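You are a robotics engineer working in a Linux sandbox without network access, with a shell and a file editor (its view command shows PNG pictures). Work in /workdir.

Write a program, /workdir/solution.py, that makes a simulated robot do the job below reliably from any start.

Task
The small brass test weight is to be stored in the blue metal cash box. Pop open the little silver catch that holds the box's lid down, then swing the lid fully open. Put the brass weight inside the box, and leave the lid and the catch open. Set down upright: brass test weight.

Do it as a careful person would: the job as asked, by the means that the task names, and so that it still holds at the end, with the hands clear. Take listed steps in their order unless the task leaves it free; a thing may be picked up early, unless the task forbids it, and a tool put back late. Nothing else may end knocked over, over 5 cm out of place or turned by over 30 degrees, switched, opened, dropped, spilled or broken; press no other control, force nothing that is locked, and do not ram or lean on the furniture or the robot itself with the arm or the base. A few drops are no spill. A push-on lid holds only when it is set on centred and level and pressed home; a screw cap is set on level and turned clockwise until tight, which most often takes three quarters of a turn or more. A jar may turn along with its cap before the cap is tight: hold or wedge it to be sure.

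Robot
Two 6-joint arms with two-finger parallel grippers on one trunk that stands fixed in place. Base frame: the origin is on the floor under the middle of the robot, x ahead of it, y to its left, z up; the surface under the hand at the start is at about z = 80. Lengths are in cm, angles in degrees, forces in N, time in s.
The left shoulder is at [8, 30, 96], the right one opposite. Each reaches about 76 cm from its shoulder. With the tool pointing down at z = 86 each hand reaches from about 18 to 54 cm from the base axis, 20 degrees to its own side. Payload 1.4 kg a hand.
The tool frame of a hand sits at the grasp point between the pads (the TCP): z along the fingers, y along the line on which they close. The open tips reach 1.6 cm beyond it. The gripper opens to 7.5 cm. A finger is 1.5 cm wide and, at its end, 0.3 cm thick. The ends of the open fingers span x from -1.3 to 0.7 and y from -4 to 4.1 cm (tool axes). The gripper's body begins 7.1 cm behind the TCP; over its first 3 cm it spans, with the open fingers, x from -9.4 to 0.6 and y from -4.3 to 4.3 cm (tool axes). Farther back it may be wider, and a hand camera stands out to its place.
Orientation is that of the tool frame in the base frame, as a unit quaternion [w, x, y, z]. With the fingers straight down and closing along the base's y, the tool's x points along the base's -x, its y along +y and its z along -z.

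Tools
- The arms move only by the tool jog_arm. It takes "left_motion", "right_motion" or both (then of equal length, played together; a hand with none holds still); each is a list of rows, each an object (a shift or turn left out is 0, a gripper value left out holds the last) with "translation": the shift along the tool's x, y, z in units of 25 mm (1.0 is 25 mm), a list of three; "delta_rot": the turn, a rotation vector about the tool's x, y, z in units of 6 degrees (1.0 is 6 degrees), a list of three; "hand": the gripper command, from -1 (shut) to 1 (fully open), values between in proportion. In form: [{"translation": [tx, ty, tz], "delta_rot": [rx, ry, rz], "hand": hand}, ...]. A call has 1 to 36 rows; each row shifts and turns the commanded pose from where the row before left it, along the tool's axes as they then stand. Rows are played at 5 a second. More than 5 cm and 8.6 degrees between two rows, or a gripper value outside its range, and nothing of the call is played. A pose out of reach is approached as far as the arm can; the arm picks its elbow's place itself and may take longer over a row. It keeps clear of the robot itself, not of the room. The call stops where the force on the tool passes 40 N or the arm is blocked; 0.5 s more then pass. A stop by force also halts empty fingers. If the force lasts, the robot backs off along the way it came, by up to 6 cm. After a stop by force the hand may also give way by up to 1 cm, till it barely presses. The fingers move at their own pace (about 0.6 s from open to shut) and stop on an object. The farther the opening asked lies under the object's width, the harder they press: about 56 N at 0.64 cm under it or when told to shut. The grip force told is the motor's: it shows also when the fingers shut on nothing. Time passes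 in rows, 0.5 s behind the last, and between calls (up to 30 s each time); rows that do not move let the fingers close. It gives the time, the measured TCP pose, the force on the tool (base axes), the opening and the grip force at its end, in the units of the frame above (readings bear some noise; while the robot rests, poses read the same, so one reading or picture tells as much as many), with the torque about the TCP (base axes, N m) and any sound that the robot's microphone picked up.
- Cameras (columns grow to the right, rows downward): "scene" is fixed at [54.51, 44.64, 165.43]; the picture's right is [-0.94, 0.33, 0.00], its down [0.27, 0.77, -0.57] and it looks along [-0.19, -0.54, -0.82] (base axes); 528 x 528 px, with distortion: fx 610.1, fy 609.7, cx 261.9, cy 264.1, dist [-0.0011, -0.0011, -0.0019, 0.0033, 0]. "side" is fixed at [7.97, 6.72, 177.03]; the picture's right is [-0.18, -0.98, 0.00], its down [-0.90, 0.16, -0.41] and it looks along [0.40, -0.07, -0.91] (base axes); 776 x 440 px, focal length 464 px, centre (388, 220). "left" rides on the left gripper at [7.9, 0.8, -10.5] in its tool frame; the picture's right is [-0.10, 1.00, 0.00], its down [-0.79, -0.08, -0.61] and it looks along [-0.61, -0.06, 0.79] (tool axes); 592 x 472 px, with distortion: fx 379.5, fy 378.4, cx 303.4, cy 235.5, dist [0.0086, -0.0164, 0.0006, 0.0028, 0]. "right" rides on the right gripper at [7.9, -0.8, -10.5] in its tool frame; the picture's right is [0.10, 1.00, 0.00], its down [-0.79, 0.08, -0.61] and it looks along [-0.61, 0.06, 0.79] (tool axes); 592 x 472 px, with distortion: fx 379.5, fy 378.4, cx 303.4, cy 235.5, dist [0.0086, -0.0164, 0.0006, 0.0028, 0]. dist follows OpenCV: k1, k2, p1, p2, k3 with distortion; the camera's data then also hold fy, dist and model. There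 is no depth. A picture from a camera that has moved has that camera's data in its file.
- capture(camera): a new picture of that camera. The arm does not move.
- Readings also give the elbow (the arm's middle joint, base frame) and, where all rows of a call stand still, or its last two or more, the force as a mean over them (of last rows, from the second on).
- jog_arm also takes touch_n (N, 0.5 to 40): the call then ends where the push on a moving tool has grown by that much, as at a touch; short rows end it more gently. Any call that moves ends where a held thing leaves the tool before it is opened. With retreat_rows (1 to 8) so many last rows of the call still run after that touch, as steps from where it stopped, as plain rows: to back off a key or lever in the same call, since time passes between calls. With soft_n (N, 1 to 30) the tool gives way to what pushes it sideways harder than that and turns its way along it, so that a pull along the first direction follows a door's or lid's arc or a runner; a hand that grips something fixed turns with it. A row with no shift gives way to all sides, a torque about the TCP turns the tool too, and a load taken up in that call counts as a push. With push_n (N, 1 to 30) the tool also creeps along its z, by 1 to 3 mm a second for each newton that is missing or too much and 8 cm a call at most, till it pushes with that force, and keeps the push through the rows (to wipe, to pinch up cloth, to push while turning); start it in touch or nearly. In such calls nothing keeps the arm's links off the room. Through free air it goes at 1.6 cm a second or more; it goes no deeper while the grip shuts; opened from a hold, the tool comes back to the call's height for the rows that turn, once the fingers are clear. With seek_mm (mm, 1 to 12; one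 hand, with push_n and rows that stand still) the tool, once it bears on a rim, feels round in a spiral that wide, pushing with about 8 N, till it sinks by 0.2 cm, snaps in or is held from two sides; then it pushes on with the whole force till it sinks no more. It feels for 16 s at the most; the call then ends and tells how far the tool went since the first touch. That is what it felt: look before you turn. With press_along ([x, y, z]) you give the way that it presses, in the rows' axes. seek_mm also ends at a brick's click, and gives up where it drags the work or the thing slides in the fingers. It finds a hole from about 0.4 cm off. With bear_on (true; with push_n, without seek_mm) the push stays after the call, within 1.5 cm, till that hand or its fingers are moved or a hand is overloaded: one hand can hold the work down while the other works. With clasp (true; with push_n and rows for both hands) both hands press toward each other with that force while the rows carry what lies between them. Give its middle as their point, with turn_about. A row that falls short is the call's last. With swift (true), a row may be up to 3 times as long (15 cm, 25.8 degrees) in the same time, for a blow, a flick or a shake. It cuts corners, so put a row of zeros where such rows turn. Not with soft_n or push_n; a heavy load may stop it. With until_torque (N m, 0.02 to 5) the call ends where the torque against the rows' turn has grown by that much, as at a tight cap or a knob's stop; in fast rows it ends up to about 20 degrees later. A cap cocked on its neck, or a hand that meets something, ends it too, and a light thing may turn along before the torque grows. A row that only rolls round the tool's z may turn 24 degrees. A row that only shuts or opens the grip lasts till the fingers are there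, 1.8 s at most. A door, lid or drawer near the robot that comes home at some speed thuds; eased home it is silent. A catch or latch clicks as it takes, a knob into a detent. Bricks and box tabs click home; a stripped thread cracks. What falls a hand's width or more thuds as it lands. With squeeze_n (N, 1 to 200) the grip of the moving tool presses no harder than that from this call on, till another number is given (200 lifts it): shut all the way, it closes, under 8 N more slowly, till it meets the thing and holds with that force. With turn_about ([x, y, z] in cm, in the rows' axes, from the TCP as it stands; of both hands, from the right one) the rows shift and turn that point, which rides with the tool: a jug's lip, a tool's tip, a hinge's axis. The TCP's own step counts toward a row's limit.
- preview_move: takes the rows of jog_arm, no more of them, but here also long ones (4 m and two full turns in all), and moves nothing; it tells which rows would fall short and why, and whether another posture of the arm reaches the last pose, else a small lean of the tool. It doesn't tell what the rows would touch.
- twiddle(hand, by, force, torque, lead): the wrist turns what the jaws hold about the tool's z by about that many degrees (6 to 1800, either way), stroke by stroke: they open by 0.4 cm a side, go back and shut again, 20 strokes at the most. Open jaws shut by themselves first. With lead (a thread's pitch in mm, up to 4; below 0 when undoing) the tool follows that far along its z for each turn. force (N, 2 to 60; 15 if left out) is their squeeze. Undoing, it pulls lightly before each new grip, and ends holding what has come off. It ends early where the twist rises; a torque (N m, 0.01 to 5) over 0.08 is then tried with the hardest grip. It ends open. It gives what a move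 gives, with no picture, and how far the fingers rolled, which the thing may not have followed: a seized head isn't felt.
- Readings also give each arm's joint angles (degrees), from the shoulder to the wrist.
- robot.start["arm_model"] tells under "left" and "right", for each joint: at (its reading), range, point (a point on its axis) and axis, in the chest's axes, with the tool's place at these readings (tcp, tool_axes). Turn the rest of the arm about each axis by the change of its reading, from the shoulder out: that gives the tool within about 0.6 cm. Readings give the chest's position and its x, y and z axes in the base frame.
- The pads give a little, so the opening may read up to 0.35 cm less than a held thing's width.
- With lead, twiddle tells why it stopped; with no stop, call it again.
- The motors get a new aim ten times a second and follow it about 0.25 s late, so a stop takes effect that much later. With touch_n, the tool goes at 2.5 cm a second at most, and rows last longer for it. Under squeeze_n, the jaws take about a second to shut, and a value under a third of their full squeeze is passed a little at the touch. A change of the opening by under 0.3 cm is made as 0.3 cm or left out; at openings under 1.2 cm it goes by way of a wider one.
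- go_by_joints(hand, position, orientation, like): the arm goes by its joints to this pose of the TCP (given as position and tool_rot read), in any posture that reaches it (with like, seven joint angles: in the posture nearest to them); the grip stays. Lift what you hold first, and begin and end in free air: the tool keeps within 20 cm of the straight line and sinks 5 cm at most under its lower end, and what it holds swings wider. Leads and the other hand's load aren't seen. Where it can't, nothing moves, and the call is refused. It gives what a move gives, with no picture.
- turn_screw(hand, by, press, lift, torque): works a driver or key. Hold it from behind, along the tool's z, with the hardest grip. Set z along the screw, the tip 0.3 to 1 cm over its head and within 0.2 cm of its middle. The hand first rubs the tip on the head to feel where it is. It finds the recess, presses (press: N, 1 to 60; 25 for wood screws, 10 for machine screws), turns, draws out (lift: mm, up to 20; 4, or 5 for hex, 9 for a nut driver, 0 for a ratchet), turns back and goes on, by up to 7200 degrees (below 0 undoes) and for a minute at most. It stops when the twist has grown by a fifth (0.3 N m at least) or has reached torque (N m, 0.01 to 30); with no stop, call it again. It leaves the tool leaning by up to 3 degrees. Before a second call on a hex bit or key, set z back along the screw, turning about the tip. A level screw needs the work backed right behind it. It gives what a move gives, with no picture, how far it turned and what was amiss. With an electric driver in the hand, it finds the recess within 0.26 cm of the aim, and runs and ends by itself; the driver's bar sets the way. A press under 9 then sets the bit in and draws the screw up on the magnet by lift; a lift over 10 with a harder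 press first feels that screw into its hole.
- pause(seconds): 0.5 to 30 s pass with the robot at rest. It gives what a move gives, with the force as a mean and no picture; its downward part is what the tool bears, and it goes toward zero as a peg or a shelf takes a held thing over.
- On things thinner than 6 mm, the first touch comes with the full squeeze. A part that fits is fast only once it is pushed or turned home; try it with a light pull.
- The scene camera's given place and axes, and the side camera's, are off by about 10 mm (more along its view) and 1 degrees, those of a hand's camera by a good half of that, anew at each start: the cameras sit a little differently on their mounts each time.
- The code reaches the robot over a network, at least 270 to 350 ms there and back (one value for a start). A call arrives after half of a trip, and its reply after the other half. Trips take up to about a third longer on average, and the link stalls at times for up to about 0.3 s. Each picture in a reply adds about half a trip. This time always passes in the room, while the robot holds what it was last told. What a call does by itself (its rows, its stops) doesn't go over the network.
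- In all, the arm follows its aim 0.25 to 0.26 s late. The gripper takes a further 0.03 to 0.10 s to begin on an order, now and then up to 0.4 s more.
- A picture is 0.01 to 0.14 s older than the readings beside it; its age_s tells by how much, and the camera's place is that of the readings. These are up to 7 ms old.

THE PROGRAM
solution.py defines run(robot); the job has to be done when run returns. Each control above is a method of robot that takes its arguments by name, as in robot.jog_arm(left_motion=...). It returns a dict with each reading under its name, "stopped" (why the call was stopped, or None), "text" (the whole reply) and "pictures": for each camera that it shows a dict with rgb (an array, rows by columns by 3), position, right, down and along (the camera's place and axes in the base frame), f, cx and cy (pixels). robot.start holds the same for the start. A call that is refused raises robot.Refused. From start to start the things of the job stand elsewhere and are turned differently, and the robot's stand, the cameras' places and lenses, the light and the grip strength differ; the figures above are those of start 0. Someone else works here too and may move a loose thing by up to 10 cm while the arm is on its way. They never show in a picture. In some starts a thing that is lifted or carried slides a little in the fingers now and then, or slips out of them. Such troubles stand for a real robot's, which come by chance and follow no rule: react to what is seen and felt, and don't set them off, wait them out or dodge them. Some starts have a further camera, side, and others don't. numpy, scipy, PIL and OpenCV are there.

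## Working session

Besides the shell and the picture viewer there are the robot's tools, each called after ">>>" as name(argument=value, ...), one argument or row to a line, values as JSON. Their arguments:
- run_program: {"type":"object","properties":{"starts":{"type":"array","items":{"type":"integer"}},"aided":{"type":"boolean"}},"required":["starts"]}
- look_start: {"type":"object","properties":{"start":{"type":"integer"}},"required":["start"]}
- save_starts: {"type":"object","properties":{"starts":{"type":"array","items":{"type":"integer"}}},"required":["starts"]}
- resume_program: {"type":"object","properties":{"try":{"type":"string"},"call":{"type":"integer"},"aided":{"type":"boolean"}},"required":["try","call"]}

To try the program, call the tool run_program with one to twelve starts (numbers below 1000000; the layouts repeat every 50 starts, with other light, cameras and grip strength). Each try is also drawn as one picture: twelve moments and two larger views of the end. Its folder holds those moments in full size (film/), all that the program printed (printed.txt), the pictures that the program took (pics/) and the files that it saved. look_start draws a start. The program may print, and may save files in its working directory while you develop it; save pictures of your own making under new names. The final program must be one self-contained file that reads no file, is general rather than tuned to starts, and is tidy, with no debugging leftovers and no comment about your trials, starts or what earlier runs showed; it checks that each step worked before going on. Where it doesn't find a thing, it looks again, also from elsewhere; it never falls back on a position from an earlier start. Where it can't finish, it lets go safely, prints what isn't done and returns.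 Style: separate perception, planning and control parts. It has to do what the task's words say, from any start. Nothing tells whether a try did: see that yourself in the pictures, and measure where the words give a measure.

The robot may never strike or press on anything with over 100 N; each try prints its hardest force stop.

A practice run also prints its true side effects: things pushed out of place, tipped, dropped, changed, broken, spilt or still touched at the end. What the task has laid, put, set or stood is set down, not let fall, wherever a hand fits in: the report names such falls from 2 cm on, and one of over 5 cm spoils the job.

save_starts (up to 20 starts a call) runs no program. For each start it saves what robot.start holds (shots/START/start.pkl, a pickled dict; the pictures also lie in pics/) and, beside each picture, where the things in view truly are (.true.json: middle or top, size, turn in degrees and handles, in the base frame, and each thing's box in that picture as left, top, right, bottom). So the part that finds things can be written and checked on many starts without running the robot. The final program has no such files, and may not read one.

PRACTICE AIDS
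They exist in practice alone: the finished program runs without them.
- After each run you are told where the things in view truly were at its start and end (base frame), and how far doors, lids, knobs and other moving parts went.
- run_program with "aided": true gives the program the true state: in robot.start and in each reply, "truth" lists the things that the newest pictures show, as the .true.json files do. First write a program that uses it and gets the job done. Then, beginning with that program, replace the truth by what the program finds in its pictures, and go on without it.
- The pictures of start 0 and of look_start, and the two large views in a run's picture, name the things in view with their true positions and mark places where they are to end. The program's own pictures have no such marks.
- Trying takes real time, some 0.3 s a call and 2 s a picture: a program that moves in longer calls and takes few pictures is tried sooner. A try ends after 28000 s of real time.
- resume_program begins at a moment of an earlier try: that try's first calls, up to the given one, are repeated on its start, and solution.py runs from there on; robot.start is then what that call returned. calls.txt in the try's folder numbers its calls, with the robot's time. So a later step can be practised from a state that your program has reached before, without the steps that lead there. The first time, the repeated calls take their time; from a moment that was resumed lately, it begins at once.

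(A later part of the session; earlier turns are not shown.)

```bash
cd /workdir && cat src/h_job.py
```

```text
class Job:
    """The steps of the job. Each may be called again after a failure, and does only what is left to do."""

    def __init__(self, robot):
        self.robot, pictures = robot, robot.start["pictures"]
        self.tracker = Tracker({side: Arm(robot.start, side) for side in SIDES},
                               {name: camera_pose(picture) for name, picture in pictures.items() if name not in SIDES})
        self.hands = {side: Hand(robot, side, self.tracker) for side in SIDES}
        self.scene = Scene(self.tracker)
        self.planner = Planner(self.scene, self.hands)
        self.tries_left = {"stroke": 14, "swing": 6, "drag": 10, "transfer": 12}
        self.set_down = False

    def may_try(self, what):
        self.tries_left[what] -= 1
        return self.tries_left[what] >= 0

    # ---- Moving about ----

    def travel(self, hand, goal):
        """Takes an arm to a joint vector on a free way."""
        route = self.planner.route(hand, goal)
        if route is None:
            raise Failed(f"there is no free way for the {hand.side} arm")
        carrying = hand.grasp is not None
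        hand.follow(route, 2.5 if carrying else 3.5, carrying)

    def park(self, hand):
        if not hand.is_parked():
            self.travel(hand, hand.rest)

    def use(self, side):
        """The hand of that side, with the other one out of its way."""
        self.park(self.hands[SIDES[side == "left"]])
        return self.hands[side]

    def approach(self, hand, hover):
        """Takes a hand to a pose in the box's frame from the open, looking at the box from there and again on arrival.

        Returns the pose in the open, in the box's frame.
        """
        box = self.scene.box
        outside = stand_off(hand.arm, box @ hover, self.planner.space(hand.side), hand.width)
        self.travel(hand, hand.arm.solve(outside)[0])
        self.confirm_box(hand, box)
        hand.move(self.scene.box @ hover)
        self.confirm_box(hand, box)
        return inverse(box) @ outside

    def back_off(self, hand):
        """Lets go of the box and moves a hand a little into the open."""
        if hand.grasp is not None and hand.width < 0.8:
            hand.grasp, self.scene.dropped = None, True
        space = self.planner.space(hand.side)
        if hand.grasp is not None:
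            hand.work(through([hand.pose, stand_off(hand.arm, hand.pose, space, hand.width, 3.0)]))
        elif not hand.is_parked():
            hand.relax()
            if hand.opening < hand.width - 0.2:
                hand.grip(min(FULL_WIDTH, hand.width + 3.0))
            hand.move(stand_off(hand.arm, hand.pose, space, hand.width))

    # ---- Looking ----

    def view(self, name):
        """A new picture, with the robot masked out."""
        view = View(self.robot.capture(camera=name)["pictures"][name], name,
                    self.hands[name].joints if name in self.hands else None)
        for hand in self.hands.values():
            if hand.side == name:
                view.cover_hand(self.tracker.mounts[name], hand.width)
            else:
                centres, radii = hand.arm.spheres(hand.joints, hand.width)
                view.cover_spheres(apply(inverse(self.scene.camera(view)), centres), radii + 1.0)
        return view

    def fixed_views(self):
        return [self.view(name) for name in self.tracker.fixed]

    def get_ready(self, hand):
        """Lifts a hand out of the way and finds where its camera sits."""
        start, outward = self.robot.start, np.sign(hand.pose[1, 3])
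        views = [View(start["pictures"][hand.side], hand.side)]
        mount = inverse(read_pose(start, hand.side)) @ views[0].frame
        raised = shifted(read_pose(start, hand.side), 9.0 * Z)
        rest = pose(turn(Z, 25.0 * outward) @ turn(Y, -15.0) @ DOWN, (29.0, 42.0 * outward, 103.0))
        for target, pace in ((raised, 1.5), (rest, 3.5)):
            hand.move(target, pace)
            views.append(View(self.robot.capture(camera=hand.side)["pictures"][hand.side], hand.side))
        self.tracker.mounts[hand.side], hand.rest = calibrate_mount(views, mount, hand.width)[0], hand.joints

    def look_at(self, hand, sight, near, loyalty):
        goal = self.planner.look(hand, sight, near, loyalty)
        if goal is None:
            raise Failed(f"the {hand.side} hand has no place to look from")
        self.travel(hand, goal)

    def survey_box(self, hand, near, loyalty=0.02, lids=None, doubt=(0.05, 0.05, 0.2)):
        """Looks at the whole box and its catch, from a posture like `near`. Returns the picture and the fit."""
        scene, box = self.scene, self.scene.box
        self.look_at(hand, box_sight(box, scene.lid, scene.catch), near, loyalty)
        view = self.view(hand.side)
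        fit = scene.see_box(view, lids, doubt)
        if not fit.is_good() or scene.box[:3, 0] @ box[:3, 0] < 0:
            raise Failed("the box is not as expected")
        return view, fit

    def get_to_know(self, hand, near):
        """Has a hand look at the box if it has not done so yet, which tells the errors of its readings."""
        if hand.side not in self.tracker.last_joints:
            self.survey_box(hand, hand.arm.solve(near)[0])

    def confirm_box(self, hand, box):
        """Looks at the box from where the hand is, to see that it is about at a pose."""
        self.scene.see_box(self.view(hand.side))
        if norm(apply(self.scene.box, BODY.corners()) - apply(box, BODY.corners())).max() > 2.0:
            raise Failed("the box has moved")

    def search(self, find):
        """Offers pictures to a function till it finds its thing: the fixed cameras', then the free hands' from high up."""
        if find(self.fixed_views()):
            return True
        for hand in [hand for hand in self.hands.values() if hand.grasp is None]:
            resting, outward, found = hand.pose, np.sign(hand.pose[1, 3]), False
            high = shifted(resting, 9.0 * Z)
            hand.move(high, 3.5)
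            for ahead, aside, yaw in ((32.0, 30.0, 0.0), (34.0, 16.0, -25.0), (46.0, 20.0, -45.0)):
                if not found:
                    hand.move(pose(turn(Z, yaw * outward) @ turn(Y, -15.0) @ DOWN, (ahead, aside * outward, 113.0)), 3.5)
                    found = find([self.view(hand.side)])
            hand.follow(through([hand.pose, high, resting]))
            if found:
                return True
        return False

    def get_clear(self):
        """Gets the hands ready at the outset, and after a failure frees them and sees where the box is."""
        for hand in self.hands.values():
            if hand.rest is None:
                self.get_ready(hand)
        if not all(hand.is_parked() for hand in self.hands.values()):
            for hand in self.hands.values():
                self.back_off(hand)
            self.scene.find_box(self.fixed_views())

    def take_stock(self):
        """Takes the free hands out of the way and finds the things anew."""
        scene = self.scene
        for hand in self.hands.values():
            if hand.grasp is None:
                self.park(hand)
        if not self.search(scene.find_box):
            raise Failed("the box was not found")
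        if self.carrier() is None and not self.search(scene.find_weight):
            raise Failed("the weight was not found")

    # ---- The catch ----

    def push_catch(self, hand, stroke):
        """Makes a stroke and looks how far it has turned the catch."""
        scene, planner, before = self.scene, self.planner, self.scene.catch
        outside = self.approach(hand, stroke.hover)
        box, scene.touched, scene.seen_catch = scene.box, True, None
        passed, _ = hand.push(box @ stroke.start, box[:3, :3] @ stroke.way, stroke.length + 0.15,
                              1.5 + 1.3 * min(stroke.way[2], 0.0) ** 2)
        scene.catch = planner.catch_model.follow(before, inverse(box) @ passed)
        hand.move(box @ stroke.hover, 1.0)
        hand.move(box @ outside)
        scene.read_catch(*self.survey_box(hand, hand.joints, doubt=(0.5, 0.5, 1.5)))
        planner.failed_strokes = planner.failed_strokes + [stroke] if scene.catch < before + 8 else []

    def is_catch_open(self):
        return self.scene.catch > (75 if len(self.planner.failed_strokes) < 2 else 69)

    def open_catch(self):
        scene, planner = self.scene, self.planner
        if not self.is_catch_open() and scene.lid < 1 and self.tries_left["stroke"] > 0:
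            hand = self.use(self.place_box(planner.place_for_catch, 6))
            side = hand.side
            hand.grip(0.0, 15)
            hover = scene.box @ planner.stroke([side], scene.catch, scene.box).hover
            scene.read_catch(*self.survey_box(hand, hand.arm.solve(hover)[0]))
            while not self.is_catch_open() and self.may_try("stroke"):
                stroke = planner.stroke([side], scene.catch, scene.box)
                if stroke.score < -20:
                    raise Failed("the catch is out of reach")
                self.push_catch(hand, stroke)
                if len(planner.failed_strokes) % 3 == 2 and not self.is_catch_open():
                    raise Failed("the catch does not follow")
        if scene.catch < 40 and scene.lid < 1:
            raise Failed("the catch does not open")

    # ---- The lid, and the box's place ----

    def swing(self, hand, swing, squeeze):
        """Moves the lid, or the whole box, in a planned way."""
        hand.grip(swing.opening, squeeze)
        self.approach(hand, swing.hover)
        box, self.scene.touched = self.scene.box, True
        hover, start = box @ swing.hover, box @ swing.legs[0][0]
        hand.settle(hover, 0.2, 3)
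        if swing.opening:
            hand.move(start, 0.8)
            hand.settle(start, 0.2)
            hand.grip(0.0, squeeze)
            if not swing.held / 2 - 0.1 < hand.width < swing.held + 0.45:
                raise Failed("the fingers have missed their hold on the box")
        else:
            way = (start - hover)[:3, 3]
            hand.push(hover, unit(way), norm(way), 0.9)
        for leg in swing.legs:
            hand.work(box @ leg, *((3.0, 1.2) if leg is swing.legs[-1] else (1.0, 0.5)))
        hand.relax()
        hand.grip(swing.opening)
        hand.move(box @ swing.leave)

    def drag_box(self, move):
        """Slides the box toward a pose in its present frame, and measures where it gets to. Returns whether it was tried."""
        scene, drag = self.scene, self.planner.drag(SIDES, move)
        if drag is None or not self.may_try("drag"):
            return False
        hand = self.use(drag.side)
        self.get_to_know(hand, scene.box @ drag.hover)
        drag = self.planner.drag([hand.side], move) or drag
        self.swing(hand, drag, 45)
        self.tracker.move_box(drag.slide())
        self.survey_box(hand, hand.joints, doubt=(1.2, 1.2, 5.0))
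        self.take_stock()
        return True

    def place_box(self, choose, reserve):
        """Slides the box till a function is content with its place, but leaves some drags for later. Returns its choice of side."""
        while True:
            move, side = choose()
            if move is None or self.tries_left["drag"] <= reserve or not self.drag_box(move):
                return side

    def is_lid_open(self):
        return self.scene.lid >= (LID_OPEN if len(self.planner.tried_swings) < 3 else 100.0)

    def open_lid(self):
        scene, planner = self.scene, self.planner
        while not self.is_lid_open() and self.may_try("swing"):
            side = self.place_box(planner.place_for_lid, 3) if scene.lid < 1 else planner.swing(SIDES, scene.box).side
            hand = self.use(side)
            self.get_to_know(hand, pose(DOWN, at(scene.box, TAB.middle)))
            swing = planner.swing([side], scene.box)
            if swing.score > -20:
                planner.tried_swings.append(swing)
                self.swing(hand, swing, 15)
                scene.lid = LID_OPEN
                self.survey_box(hand, hand.joints, 0.004, LID_ANGLES, (0.7, 0.7, 2.0))
            if scene.lid < 1:
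                scene.read_catch(*self.survey_box(hand, hand.joints))
                raise Failed("the lid has stayed shut")
        if scene.lid < 84:
            raise Failed("the lid does not open")

    def restore_box(self):
        """Slides the open box part of the way back if it has strayed far from its home."""
        if self.carrier() is None and not self.set_down:
            self.take_stock()
            while not self.scene.is_near_home(4.0, 26.0) and self.drag_box(blend(np.eye(4), self.scene.home, 0.45)):
                pass

    # ---- The weight ----

    def carrier(self):
        return next((hand for hand in self.hands.values() if hand.grasp is not None), None)

    def spot_weight(self, hand, tolerance):
        """Finds the weight anew, from a better place if it does not show about as expected from where the hand is."""
        scene = self.scene
        seen = scene.see_weight(self.view(hand.side))
        if seen is None or not is_like(seen, scene.weight, tolerance):
            self.look_at(hand, weight_sight(scene.weight if seen is None else seen), hand.joints, 0.004)
            seen = scene.see_weight(self.view(hand.side), 25.0)
        scene.weight = seen
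        if seen is None:
            raise Failed("the weight is not where it was")

    def pick_up(self, hand, hold):
        """Grasps the weight, looking at it on the way down, and lifts it. Returns False if it is seen to have moved."""
        scene = self.scene
        hand.grip(FULL_WIDTH)
        self.travel(hand, hand.arm.solve(hold.path[-1])[0])
        above = hand.joints
        self.spot_weight(hand, 3.0)
        if not is_like(scene.weight, hold.rest, 3.0):
            return False
        path = rest_change(hold.rest, scene.weight) @ hold.path
        if norm(hand.joints - above) > 1.0:
            self.travel(hand, above)
        hand.follow(through([hand.pose] + list(path[-2:0:-1])), 1.2)
        seen, expected = scene.see_weight(self.view(hand.side)), scene.weight
        if seen is not None:
            scene.weight, path = seen, rest_change(hold.rest, seen) @ hold.path
            if not is_like(seen, expected, 3.0):
                return False
        hand.follow(through([hand.pose, path[0]]), 1.2)
        hand.settle(path[0], 0.2, 3)
        hand.grip(0.0, 50)
        if not 1.0 < hand.width < 4.4:
            raise Failed("the weight was missed")
        hand.grasp, scene.weight, scene.dropped, self.set_down = hold.grasp, None, False, False
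        hand.work(through(path[:2]), 1.5, 0.8)
        hand.work(through(path[1:]), 4.0, 1.5, 0.5)
        return True

    def has_slid(self, hand):
        """Looks how the weight sits in the fingers, and tells whether that has changed much."""
        if hand.width < 0.8:
            raise Failed("the weight has slipped out of the fingers")
        grasp, match = find_load(self.view(hand.side), self.tracker.mounts[hand.side], hand.grasp)
        change = grasp @ inverse(hand.grasp)
        if match < 0.75 or (change[2, 2] > 0.98 and norm(at(change, WEIGHT_CORE) - WEIGHT_CORE) < 1.0):
            return False
        hand.grasp = grasp
        return True

    def put_down(self, hand, hold):
        """Carries the weight over its place, lowers it till the surface bears it, and lets go.

        Keeps hold of it if it has slid in the fingers.
        """
        scene, box, path = self.scene, self.scene.box, hold.path
        if self.has_slid(hand):
            return
        self.travel(hand, hand.arm.solve(path[-1])[0])
        hand.work(path[-1:], tolerance=0.4)
        if is_in_box(hold.rest, box):
            self.confirm_box(hand, box)
            path = scene.box @ inverse(box) @ path
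        if self.has_slid(hand):
            return
        hand.work(through(path[:0:-1]), 3.0, 1.0, 0.35)
        _, left = hand.push(path[1], -Z, CLEAR_OF_REST + 2.5, 1.3)
        if left < 0.3:
            raise Failed("the weight met no surface")
        hand.relax()
        if hand.width < 0.8:
            raise Failed("the weight has slipped out of the fingers")
        scene.weight, hand.grasp = path[0] @ inverse(hand.grasp), None
        hand.grip(FULL_WIDTH)
        self.set_down = True
        hand.follow(through([hand.pose] + list(path[1:])), 1.2)
        self.spot_weight(hand, 1.5)

    def is_stored(self):
        weight = self.scene.weight
        return self.set_down and weight is not None and weight[2, 2] > 0.9 and is_in_box(weight, self.scene.box)

    def store_weight(self):
        while not self.is_stored():
            if not self.may_try("transfer"):
                raise Failed("the weight does not get into the box")
            hand = self.carrier()
            if hand:
                place = self.planner.place_for_load(hand)
            else:
                pick, place = self.planner.transfer() or (None, None)
            if place is None:
                raise Failed("there is no way to move the weight")
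            if not hand:
                hand = self.use(pick.side)
                self.get_to_know(hand, place.path[-1])
                if not self.pick_up(hand, pick):
                    continue
            self.put_down(hand, place)

    # ---- The whole job ----

    def finish(self):
        """Puts down what is still held and takes the hands away."""
        for hand in self.hands.values():
            while hand.grasp is not None:
                place = self.planner.place_for_load(hand)
                if place is None or self.tries_left["transfer"] < -3:
                    raise Failed("there is no place for the weight")
                self.may_try("transfer")
                self.put_down(hand, place)
            self.park(hand)

    def left_undone(self):
        checks = {"the catch is not fully open": self.scene.catch > 69, "the lid is not fully open": self.is_lid_open(),
                  "the weight is not set down in the box": self.is_stored(),
                  "the box is out of place": self.scene.is_near_home(5.0, 30.0)}
        return [text for text, done in checks.items() if not done]


def attempt(robot, steps):
    """Runs some steps in their order. Returns whether all went through."""
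    try:
        for step in steps:
            step()
        return True
    except (Failed, robot.Refused) as trouble:
        print(f"A step failed: {trouble}.")
        return False


def run(robot):
    job = Job(robot)
    steps = (job.get_clear, job.take_stock, job.open_catch, job.open_lid, job.restore_box, job.store_weight, job.finish)
    if not any(attempt(robot, steps) for _ in range(12)) and job.scene.edge is not None:
        for hand in job.hands.values():
            attempt(robot, [lambda: job.back_off(hand)])
        attempt(robot, [job.finish])
    print("; ".join(job.left_undone()) or "The weight stands in the open box.")
```

```bash
cd /workdir && cat src/f_weight.py && cat src/c_planning.py
```

```text
# ---- The weight ----

BODY_PITCHES, KNOB_PITCHES = np.arange(-132.0, 133.0, 6.0), np.arange(-66.0, -47.0, 3.0)
# Poses of the tool in the weight's frame: with the pads on its body, or on its knob for the longest reach.
GRASPS = np.r_[holding(DOWN @ turn(Y, BODY_PITCHES), (-0.45, 0.0, 0.15), WEIGHT_CORE),
               holding(DOWN @ turn(Y, KNOB_PITCHES), (0.15, 0.0, 0.7), (0.0, 0.0, 5.55))]
WEIGHT_HULL = np.r_[WeightMatcher.PARTS[0][:36:2], WeightMatcher.PARTS[2][-18::6]]
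CLEAR_OF_REST = 2.5
TRANSFER_COST, KNOB_COST = 1.8, 2.2


def is_by_knob(grasps):
    return grasps[..., 2, 3] > 4.5


class Hold:
    """How a hand meets the resting weight: `path` leads from the grasp straight up and then into the open."""

    def __init__(self, side, grasp, rest, path, score):
        self.side, self.grasp, self.rest, self.path, self.score = side, grasp, rest, path, score


def hold_paths(arm, tools, slant, lean, rise, shares):
    """Paths that lift the tools, then go back along them by `slant` and lean them outward."""
    shares = np.asarray(shares)
    heights = np.r_[0.0, CLEAR_OF_REST + (rise - CLEAR_OF_REST) * shares]
    shares = np.r_[0.0, shares][:, None]
    back = -tools[:, :3, 2] * (1, 1, 0) * slant[:, None] * (rise - CLEAR_OF_REST)
    axes = unit(np.cross(tools[:, :3, 3] - arm.base, Z)) * lean[:, None]
    return pose(rotation(axes[:, None] * shares) @ tools[:, None, :3, :3],
                tools[:, None, :3, 3] + heights[:, None] * Z + back[:, None] * shares)


def plan_holds(arm, space, rests, in_box, grasps=GRASPS, effort=400):
    """For each of the grasps, the best hold at any of the weight's poses at rest, or None."""
    random = np.random.default_rng(3)
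    count = 40 * effort
    rest, grasp = random.integers(len(rests), size=count), random.integers(len(grasps), size=count)
    upright = rests[rest, 2, 2] > 0.5
    spin = np.where(upright, random.uniform(0, 360, count), 180.0 * random.integers(2, size=count))
    tools = rests[rest] @ pose(turn(Z, spin)) @ grasps[grasp]
    usable = np.flatnonzero(tools[:, 2, 2] < -0.4)
    usable = usable[arm.solve(tools[usable])[1] > 2][:3 * effort]
    rest, grasp, tools = rest[usable], grasp[usable], tools[usable]
    if in_box:
        rise, (slant, lean) = 10.2, (random.uniform(-0.4, 1, (2, len(tools))).clip(0) * [[0.9], [22.0]])
    else:
        rise, slant, lean = 7.0, np.full(len(tools), 1.5), np.zeros(len(tools))
    holds = [None] * len(grasps)
    if not len(tools):
        return holds
    paths = hold_paths(arm, tools, slant, lean, rise, (0.0, 0.5, 1.0) if in_box else (0.0, 1.0))
    q, room = arm.solve(paths)

    def score(chosen):
        fingers, others = space.gaps(arm, q[chosen], FULL_WIDTH)
        carried = apply(paths[chosen] @ inverse(grasps[grasp[chosen]])[:, None], WEIGHT_HULL)
        return (2 * reward(room[chosen].min(-1) - 2, 8.0) + 2 * reward(others.min(-1) - 0.8, 2.2)
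                + 2 * reward(fingers.min(-1) - 0.2, 1.1) + 2 * reward(space.distance(carried, False).min((-1, -2)) - 0.6, 1.6)
                - 0.6 * (1 + tools[chosen, 2, 2]) - 0.01 * lean[chosen] - 0.2 * slant[chosen] * in_box
                - KNOB_COST * is_by_knob(grasps[grasp[chosen]])
                - 0.04 * in_box * norm(rests[rest[chosen], :3, 3] - rests[:, :3, 3].mean(0)))

    scores = reachable_first(room.min(-1) - 2, score, effort)
    for index in np.argsort(scores):
        if scores[index] > -20:
            holds[grasp[index]] = Hold(arm.side, grasps[grasp[index]], rests[rest[index]], paths[index], scores[index])
    return holds


def spots_in_box(box):
    """Poses of the weight all over the box's floor."""
    return box @ standing(grid(np.arange(-9.0, 9.1, 0.5), np.arange(-5.0, 5.1, 0.5), (FLOOR,)))


def spots_on_counter(box, edge, space):
    """Free places on the counter on both sides of the box, well behind its edge."""
    spots = grid(edge + np.array([6.0, 12.0, 19.0]), box[1, 3] + np.arange(-22.0, 42.0, 4.5), (TABLE,))
    free = np.minimum(space.distance(spots + 3.0 * Z, False), BODY.moved(box).distance(spots + 3.0 * Z))
    return spots[(free > 5.5) & (spots[:, 1] > -36.0)]


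def plan_transfer(arms, spaces, weight, box, edge):
    """The first pair of holds, to pick the weight up and to put it down, on its best way into the box; or None.

    Where no hand can do it in one go, the weight is set down on the counter and grasped anew.
    """
    def table(rests, in_box, effort):
        return [hold for side in SIDES for hold in plan_holds(arms[side], spaces[side], rests, in_box, effort=effort)]

    def scores(holds):
        return np.array([HOPELESS if hold is None else hold.score for hold in holds])

    picks = table(weight[None], is_in_box(weight, box), 700)
    puts = table(spots_in_box(box), True, 3000)
    worth = scores(puts)
    if (scores(picks) + worth).max() < -TRANSFER_COST - 0.6:
        spots = spots_on_counter(box, edge, spaces[SIDES[0]])
        rests = list(standing(spots))
        if weight[2, 2] < 0.5:
            rests += [lying(spot, direction) for spot in spots[spots[:, 0] > edge + 10][::3] for direction in range(0, 360, 45)]
        relays = [table(rest[None], False, 130) for rest in rests]
        for _ in range(3):
            for relay in relays:
                onward = scores(relay) + (scores(relay) + worth).max() - TRANSFER_COST
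                puts = [hold if new > old else put for hold, put, new, old in zip(relay, puts, onward, worth)]
                worth = np.maximum(worth, onward)
    best = (scores(picks) + worth).argmax()
    return (picks[best], puts[best]) if picks[best] and puts[best] else None


# ---- Choosing among hands, ways and places ----

class Planner:
    """Makes the plans for the scene as it is known, and the hands as they stand."""

    HARDEST_ANGLE = 52.0
    DRAG_COST = 1.3
    # Pulls and turns that keep the box near its home, then some that have to be undone, each with its cost.
    DETOURS = ((2.0, 20.0, DRAG_COST), (4.0, 45.0, 2.0), (4.0, 70.0, 2.4))

    def __init__(self, scene, hands):
        self.scene, self.hands, self.catch_model = scene, hands, CatchModel()
        self.failed_strokes, self.tried_swings = [], []

    def space(self, side, box=None, lid="as it is", weight=True):
        """The obstacles for one arm: maybe with the box elsewhere, its lid at another angle or None, or no weight."""
        scene, other = self.scene, self.hands[SIDES[side == "left"]]
        box = scene.box if box is None else box
        blocks = [block.moved(box) for block in box_obstacles(scene.lid if lid == "as it is" else lid, scene.catch)]
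        if weight and scene.weight is not None:
            blocks.append(WEIGHT.moved(scene.weight))
        centres, radii = other.arm.spheres(other.rest if self.hands[side].is_parked() else other.joints, FULL_WIDTH)
        keep = (radii > 0) | (np.arange(len(radii)) % 6 == 0)
        return Space(blocks + shop_blocks(scene.edge, box), (centres[keep], radii[keep] + 2.0))

    def route(self, hand, goal):
        load = None if hand.grasp is None else apply(inverse(hand.grasp), WEIGHT_HULL)
        for margin in (3.5, 2.0):
            route = plan_route(hand.arm, hand.joints, goal, self.space(hand.side), hand.width, load, margin)
            if route is not None:
                return route
        return None

    def look(self, hand, sight, near, loyalty):
        hiders = [block.moved(self.scene.box).grown(-0.15) for block in solid_parts(self.scene.lid)]
        return plan_look(hand.arm, hand.lens(), self.scene.tracker.mounts[hand.side], sight, hiders, near, loyalty,
                         self.space(hand.side), hand.width)

    def stroke(self, sides, angle, box):
        return best_of(plan_stroke(self.catch_model, self.hands[side].arm, box, angle, self.space(side, box),
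                                   self.hands[side].joints, self.failed_strokes) for side in sides)

    def swing(self, sides, box):
        lid, found = self.scene.lid, []
        for side in sides:
            arm, joints, space = self.hands[side].arm, self.hands[side].joints, self.space(side, box, None)
            found += [plan_pinch(arm, box, swinging(lid), space, joints),
                      plan_shove(arm, box, lid, space, joints) if lid > 10
                      else plan_prise(arm, box, max(self.scene.catch, 60.0), space, joints)]
        for swing in filter(None, found):
            again = sum((tried.side, tried.held) == (swing.side, swing.held) for tried in self.tried_swings)
            swing.score -= 1.5 * again if lid < 1 else 1.5 * (swing.held > 0)
        return best_of(found)

    def drag(self, sides, move):
        """How to slide the box toward a pose in its present frame: by its tab while it is shut, or by a push; or None."""
        scene, found = self.scene, []
        for hand in map(self.hands.get, sides):
            found.append(plan_nudge(hand.arm, scene.box, move, scene.lid, scene.catch, self.space(hand.side), hand.joints))
            if scene.lid < 1:
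                found.append(plan_pinch(hand.arm, scene.box, sliding(move), self.space(hand.side, scene.box, None), hand.joints))
        return best_of(drag for drag in filter(None, found) if drag.score > -12)

    def places(self, pull, spins):
        """Poses of the box that are drawn toward the robot and turned from its home, on a way clear of the weight."""
        scene = self.scene
        home = scene.box @ scene.home
        shift = pull * unit(min((hand.arm.base - home[:3, 3] for hand in self.hands.values()), key=norm) * (1, 1, 0))
        shift[0] = min(0.0, max(shift[0], scene.edge + 7.5 - home[0, 3]))
        goals = [shifted(home @ pose(turn(Z, spin)), shift) for spin in spins]
        return [goal for goal in goals if scene.weight is None or min(
            BODY.moved(box).distance(at(scene.weight, WEIGHT_CORE)) for box in blend(scene.box, goal, np.linspace(0.2, 1, 5))) > 4]

    def best_place(self, rate, best, offers):
        """The best of (worth, move of the box or None, side), and the offers of a pose and its cost, rated by a function."""
        for goal, cost in offers:
            drag = self.drag(SIDES, inverse(self.scene.box) @ goal) if best[0] < -1.1 - cost else None
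            if drag:
                worth, side = rate(self.scene.box @ drag.slide())
                best = max(best, (worth - cost + 0.5 * drag.score, drag.slide(), side), key=lambda entry: entry[0])
        return best[1:]

    def place_for_catch(self):
        """How the box should be moved for its catch to be within reach (None: not at all), and the hand for the catch."""
        def rate(box):
            stroke = self.stroke(SIDES, max(self.scene.catch, self.HARDEST_ANGLE), box)
            return stroke.score, stroke.side

        worth, side = rate(self.scene.box)
        return self.best_place(rate, (worth, None, side), [(goal, cost) for pull, spin, cost in self.DETOURS
                                                           for goal in self.places(pull, (-spin, spin))])

    def place_for_lid(self):
        """How the box should be moved to be near its home, with its lid and its floor within reach, and the lid's hand."""
        def rate(box):
            swing = self.swing(SIDES, box)
            hold = best_of(hold for side, hand in self.hands.items() for hold in plan_holds(
                hand.arm, self.space(side, box, LID_OPEN, False), spots_in_box(box), True, effort=1000))
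            return swing.score + (hold.score if hold else -20.0), swing.side

        worth, side = rate(self.scene.box) if self.scene.is_near_home(3.2, 25.0) else (HOPELESS, SIDES[0])
        pull, spin, cost = self.DETOURS[0]
        return self.best_place(rate, (worth, None, side), [(goal, cost) for goal in self.places(pull, (0.0, -spin, spin))])

    def transfer(self):
        scene = self.scene
        return plan_transfer({side: hand.arm for side, hand in self.hands.items()},
                             {side: self.space(side, weight=False) for side in SIDES}, scene.weight, scene.box, scene.edge)

    def place_for_load(self, hand):
        """The best hold to put the carried weight down: in the box, or else on the counter; or None."""
        box, space = self.scene.box, self.space(hand.side)
        spots = spots_on_counter(box, self.scene.edge, space)
        for rests, in_box, least in ((spots_in_box(box), True, -3.5), (standing(spots), False, -20),
                                     (np.concatenate([lying(spots, way) for way in range(0, 360, 45)]), False, -20)):
            hold = plan_holds(hand.arm, space, rests, in_box, hand.grasp[None], 600)[0]
            if hold and hold.score > least - KNOB_COST * is_by_knob(hand.grasp):
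                return hold
        return None


# ======================================================================================
# Planning
# ======================================================================================

CHEST = Block((-12, -42, 70), (14, 42, 88))
DOWN = np.diag([-1.0, 1.0, -1.0])
HOPELESS = -1000.0


def attitude(numbers):
    """Tool rotations from a tilt away from straight down (two numbers) and a roll."""
    numbers = np.asarray(numbers, float)
    return rotation(numbers[..., :3] * (1, 1, 0)) @ DOWN @ turn(Z, numbers[..., 2])


def reward(slack, plenty):
    """0 for plenty of slack, -1 for none, and steeply less where slack is missing."""
    share = np.minimum(np.asarray(slack, float) / plenty, 1.0)
    return np.where(share > 0, -(1 - share) ** 2, -1 + 20 * share)


def best_of(plans):
    return max((plan for plan in plans if plan), key=lambda plan: plan.score, default=None)


def reachable_first(room, judge, limit=600, rank=None):
    """Scores from a costly judge, which only gets the indices of some candidates that are within reach."""
    scores = HOPELESS + room
    chosen = np.flatnonzero(room > 0)
    chosen = (chosen if rank is None else chosen[np.argsort(rank[chosen])])[:limit]
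    if len(chosen):
        scores[chosen] = np.maximum(judge(chosen), HOPELESS / 2)
    return scores


class Space:
    """What an arm has to keep clear of: the counter, some blocks, and the other arm's spheres."""

    def __init__(self, blocks, spheres=None):
        self.blocks, self.spheres = tuple(blocks), spheres

    def plus(self, blocks):
        return Space(self.blocks + tuple(blocks), self.spheres)

    def distance(self, points, counter=True):
        gaps = points[..., 2] - TABLE if counter else np.inf
        for block in self.blocks + (CHEST,):
            gaps = np.minimum(gaps, block.distance(points))
        if self.spheres is not None:
            centres, radii = self.spheres
            flat = points.reshape(-1, 3)
            near = np.flatnonzero(((flat > centres.min(0) - 14) & (flat < centres.max(0) + 14)).all(-1))
            apart = np.full(len(flat), 8.0)
            apart[near] = (cdist(flat[near], centres) - radii).min(-1, initial=8.0)
            gaps = np.minimum(gaps, apart.reshape(gaps.shape))
        return gaps

    def gaps(self, arm, q, width):
        """Clearance of the fingers, and of the rest of the arm."""
        centres, radii = arm.spheres(q, width)
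        return split_gaps(self.distance(centres), radii)


def split_gaps(distances, radii):
    fingers = int((radii == 0).sum())
    return distances[..., :fingers].min(-1), (distances[..., fingers:] - radii[fingers:]).min(-1)


def box_obstacles(lid, catch):
    """The box's parts, with its thin walls made thicker toward the outside."""
    walls = tuple(Block(wall.low - 1.2 * (wall.high < 0) * (1, 1, 0), wall.high + 1.2 * (wall.low > 0) * (1, 1, 0))
                  for wall in WALLS)
    parts = [block.moved(catch_frame(catch)) for block in (HOOK_ARM, HOOK_BAR, WING)]
    if lid is not None:
        parts += [block.moved(lid_frame(lid)) for block in (LID, TAB)]
    return tuple(parts) + (walls if lid is not None and lid > 60 else (BODY,))


def shop_blocks(edge, box):
    """Room for the shop's own things, behind the counter's edge: low ones first, nearer on the left, then tall ones."""
    behind = apply(box, BODY.corners())[:, 0].max()
    return [Block((edge + 31.0, box[1, 3] + 15.0, 70), (200, 150, 88)),
            Block((max(edge + 40.0, behind + 2.0), -150, 70), (200, 150, 87.5)),
            Block((max(edge + 45.0, behind + 6.0), -150, 70), (200, 150, 200))]


def stand_off(arm, T, space, width, distance=4.5):
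    """The pose that is farthest in the open of those at a distance from T."""
    shifts = distance * unit(scatter(200, (-1, 1), (-1, 1), (-0.2, 1)))
    poses = shifted(T, shifts[:, None] * np.array([[0.15], [0.4], [0.7], [1.0]]))
    q, room = arm.solve(poses)
    gaps = np.minimum(*space.gaps(arm, q, width))
    return poses[(gaps[:, -1] + 3 * np.minimum(gaps.min(-1), 1.0) + np.minimum(room.min(-1), 3.0)).argmax(), -1]


def plan_route(arm, start, goal, space, width, load=None, margin=3.0):
    """Tool poses on a smooth, free way between two joint vectors, or None.

    `load` holds points on what is carried, in the tool's frame.
    """
    def curve(bends, count):
        t = np.linspace(0, 1, count)[:, None]
        bends = bends.reshape(-1, 2, 1, 6)
        return start + t * (goal - start) + 4 * t * (1 - t) * ((1 - t) * bends[:, 0] + t * bends[:, 1])

    def clearance(q):
        gaps = np.minimum(*space.gaps(arm, q, width))
        if load is not None:
            gaps = np.minimum(gaps, space.distance(apply(arm.tool(q), load)).min(-1))
        return gaps

    first, last = clearance(np.array([start, goal]))

    def rate(bends, count):
        q = curve(bends, count)
        steps = norm(np.diff(arm.tool(q)[..., :3, 3], axis=-2)) + 0.05 * norm(np.diff(q, axis=-2))
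        gone = np.c_[np.zeros(len(q)), np.cumsum(steps, -1)]
        need = np.minimum(margin, np.minimum(first + 0.25 * gone, last + 0.25 * (gone[:, -1:] - gone)))
        room = np.minimum(q - arm.limits[:, 0], arm.limits[:, 1] - q).min(-1)
        room = np.minimum(room, 0.3 * (q[..., 2] - arm.straight))
        room = room - np.minimum(2.0, np.minimum(room[:, :1], room[:, -1:]))
        return np.minimum(np.minimum(clearance(q) - need, room).min(-1), 0.0), gone[:, -1]

    def judge(bends):
        missing, length = rate(bends, 22)
        return 40 * missing - length

    bends = np.zeros(12)
    if rate(bends, 60)[0][0] < -0.1:
        spread = np.tile([25.0, 35.0, 30.0, 35.0, 30.0, 20.0], 2)
        random = np.random.default_rng(2)
        seeds = (np.tile(random.normal(size=(300, 6)), 2) + 0.5 * random.normal(size=(300, 12))) * spread
        bends, _ = evolve(judge, seeds * random.uniform(0.2, 1.0, (300, 1)), 0.4 * spread, rounds=7, size=70)
    missing, length = rate(bends, 80)
    if missing[0] < -0.4 * margin:
        return None
    return arm.tool(curve(bends, max(2, math.ceil(length[0] / 0.7)))[0, 1:])


class Sight:
    """Points to look at, the best distance for it, and a function that rates places of the camera."""

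    def __init__(self, points, distance, merit=lambda eyes: 0.0):
        self.points, self.distance, self.merit = points, distance, merit


def box_sight(box, lid, catch):
    """The whole box, from where the angle of its catch shows while it is shut, and else that of its lid."""
    catch = apply(catch_frame(catch), [(0.5, -8.7, 8.8), (-1.2, -8.9, 8.8), (0, -10.4, 6.1), (0, -10.4, 3.5)])
    rim = np.r_[grid((-12, -6, 6, 12), (-8,), (8.2,)), grid((-12, 12), (-3, 8), (8.2,))]
    if lid < 1:
        return Sight(apply(box, np.r_[rim, [(0, 8, 8.2)], catch]), 24.0,
                     lambda eyes: 1.2 * catch_aspect(apply(inverse(box), eyes)))
    top = apply(lid_frame(lid), grid((-12.2, 0, 12.2), (-8.2,), (7.8,)))
    return Sight(apply(box, np.r_[rim, top, catch[:2]]), 34.0, lambda eyes: 2.0 * np.minimum(
        norm(np.cross(unit(apply(inverse(box), eyes) - top[1]), lid_frame(lid)[:3, 2])), 0.75))


def weight_sight(weight):
    """The weight from as steeply above as may be: from aslant it looks alike whether it stands or lies."""
    return Sight(apply(weight, WEIGHT.corners()), 24.0, lambda eyes: 3.0 * unit(eyes - weight[:3, 3])[:, 2])


def in_sight(lens, cameras, points, hiders):
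    """For camera poses (n) and points (m): whether each shows, clear of the picture's edge and the fingers."""
    pixels = lens.project(points, inverse(cameras))
    seen = lens.shows(pixels) & ((pixels > 25) & (pixels < lens.size - 25)).all(-1)
    for block in hiders:
        seen &= ~block.hides(cameras[:, None, :3, 3], points)
    return seen


def plan_look(arm, lens, mount, sight, hiders, near, loyalty, space, width, margin=4.0):
    """Joints from which the hand camera has a good view of a sight, or None.

    Each degree by which the joints differ from `near` costs `loyalty`; seeing all points is worth 6.
    """
    points, distance, middle = sight.points, sight.distance, sight.points.mean(0)

    def cameras_of(numbers):
        R = attitude(numbers) @ mount[:3, :3]
        ray = unit(np.c_[numbers[:, 4:6], np.ones(len(numbers))])
        return holding(R, ray * numbers[:, 3:4], middle)

    def judge(numbers):
        cameras = cameras_of(numbers)
        q, room = arm.solve(cameras @ inverse(mount))
        change = norm((q - near) * (1, 1, 1, 1, 1, 0.6))

        def score(chosen):
            seen = in_sight(lens, cameras[chosen], points, hiders).mean(-1)
            gaps = np.minimum(*space.gaps(arm, q[chosen], width))
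            steep = np.minimum(unit(cameras[chosen, :3, 3] - middle)[:, 2], 0.6)
            return (6 * seen + reward(gaps - margin, 2.0) + 0.5 * reward(room[chosen] - 3, 10.0) + 1.5 * steep
                    - 4 * np.log(np.maximum(numbers[chosen, 3], 1) / distance) ** 2 - loyalty * change[chosen]
                    + sight.merit(cameras[chosen, :3, 3]))
        return reachable_first(room, score, rank=change * loyalty + np.arange(len(room)) % 7 / 3)

    seeds = scatter(20000, (-85, 85), (-95, 60), (-180, 180), (0.8 * distance, 1.6 * distance), (-0.4, 0.4), (-0.45, 0.1))
    numbers, _ = evolve(judge, seeds, np.array([12, 12, 20, 4, 0.12, 0.12]))
    q, room = arm.solve(cameras_of(numbers[None])[0] @ inverse(mount))
    return q if room > 1 and min(space.gaps(arm, q, width)) > margin - 1 else None
```

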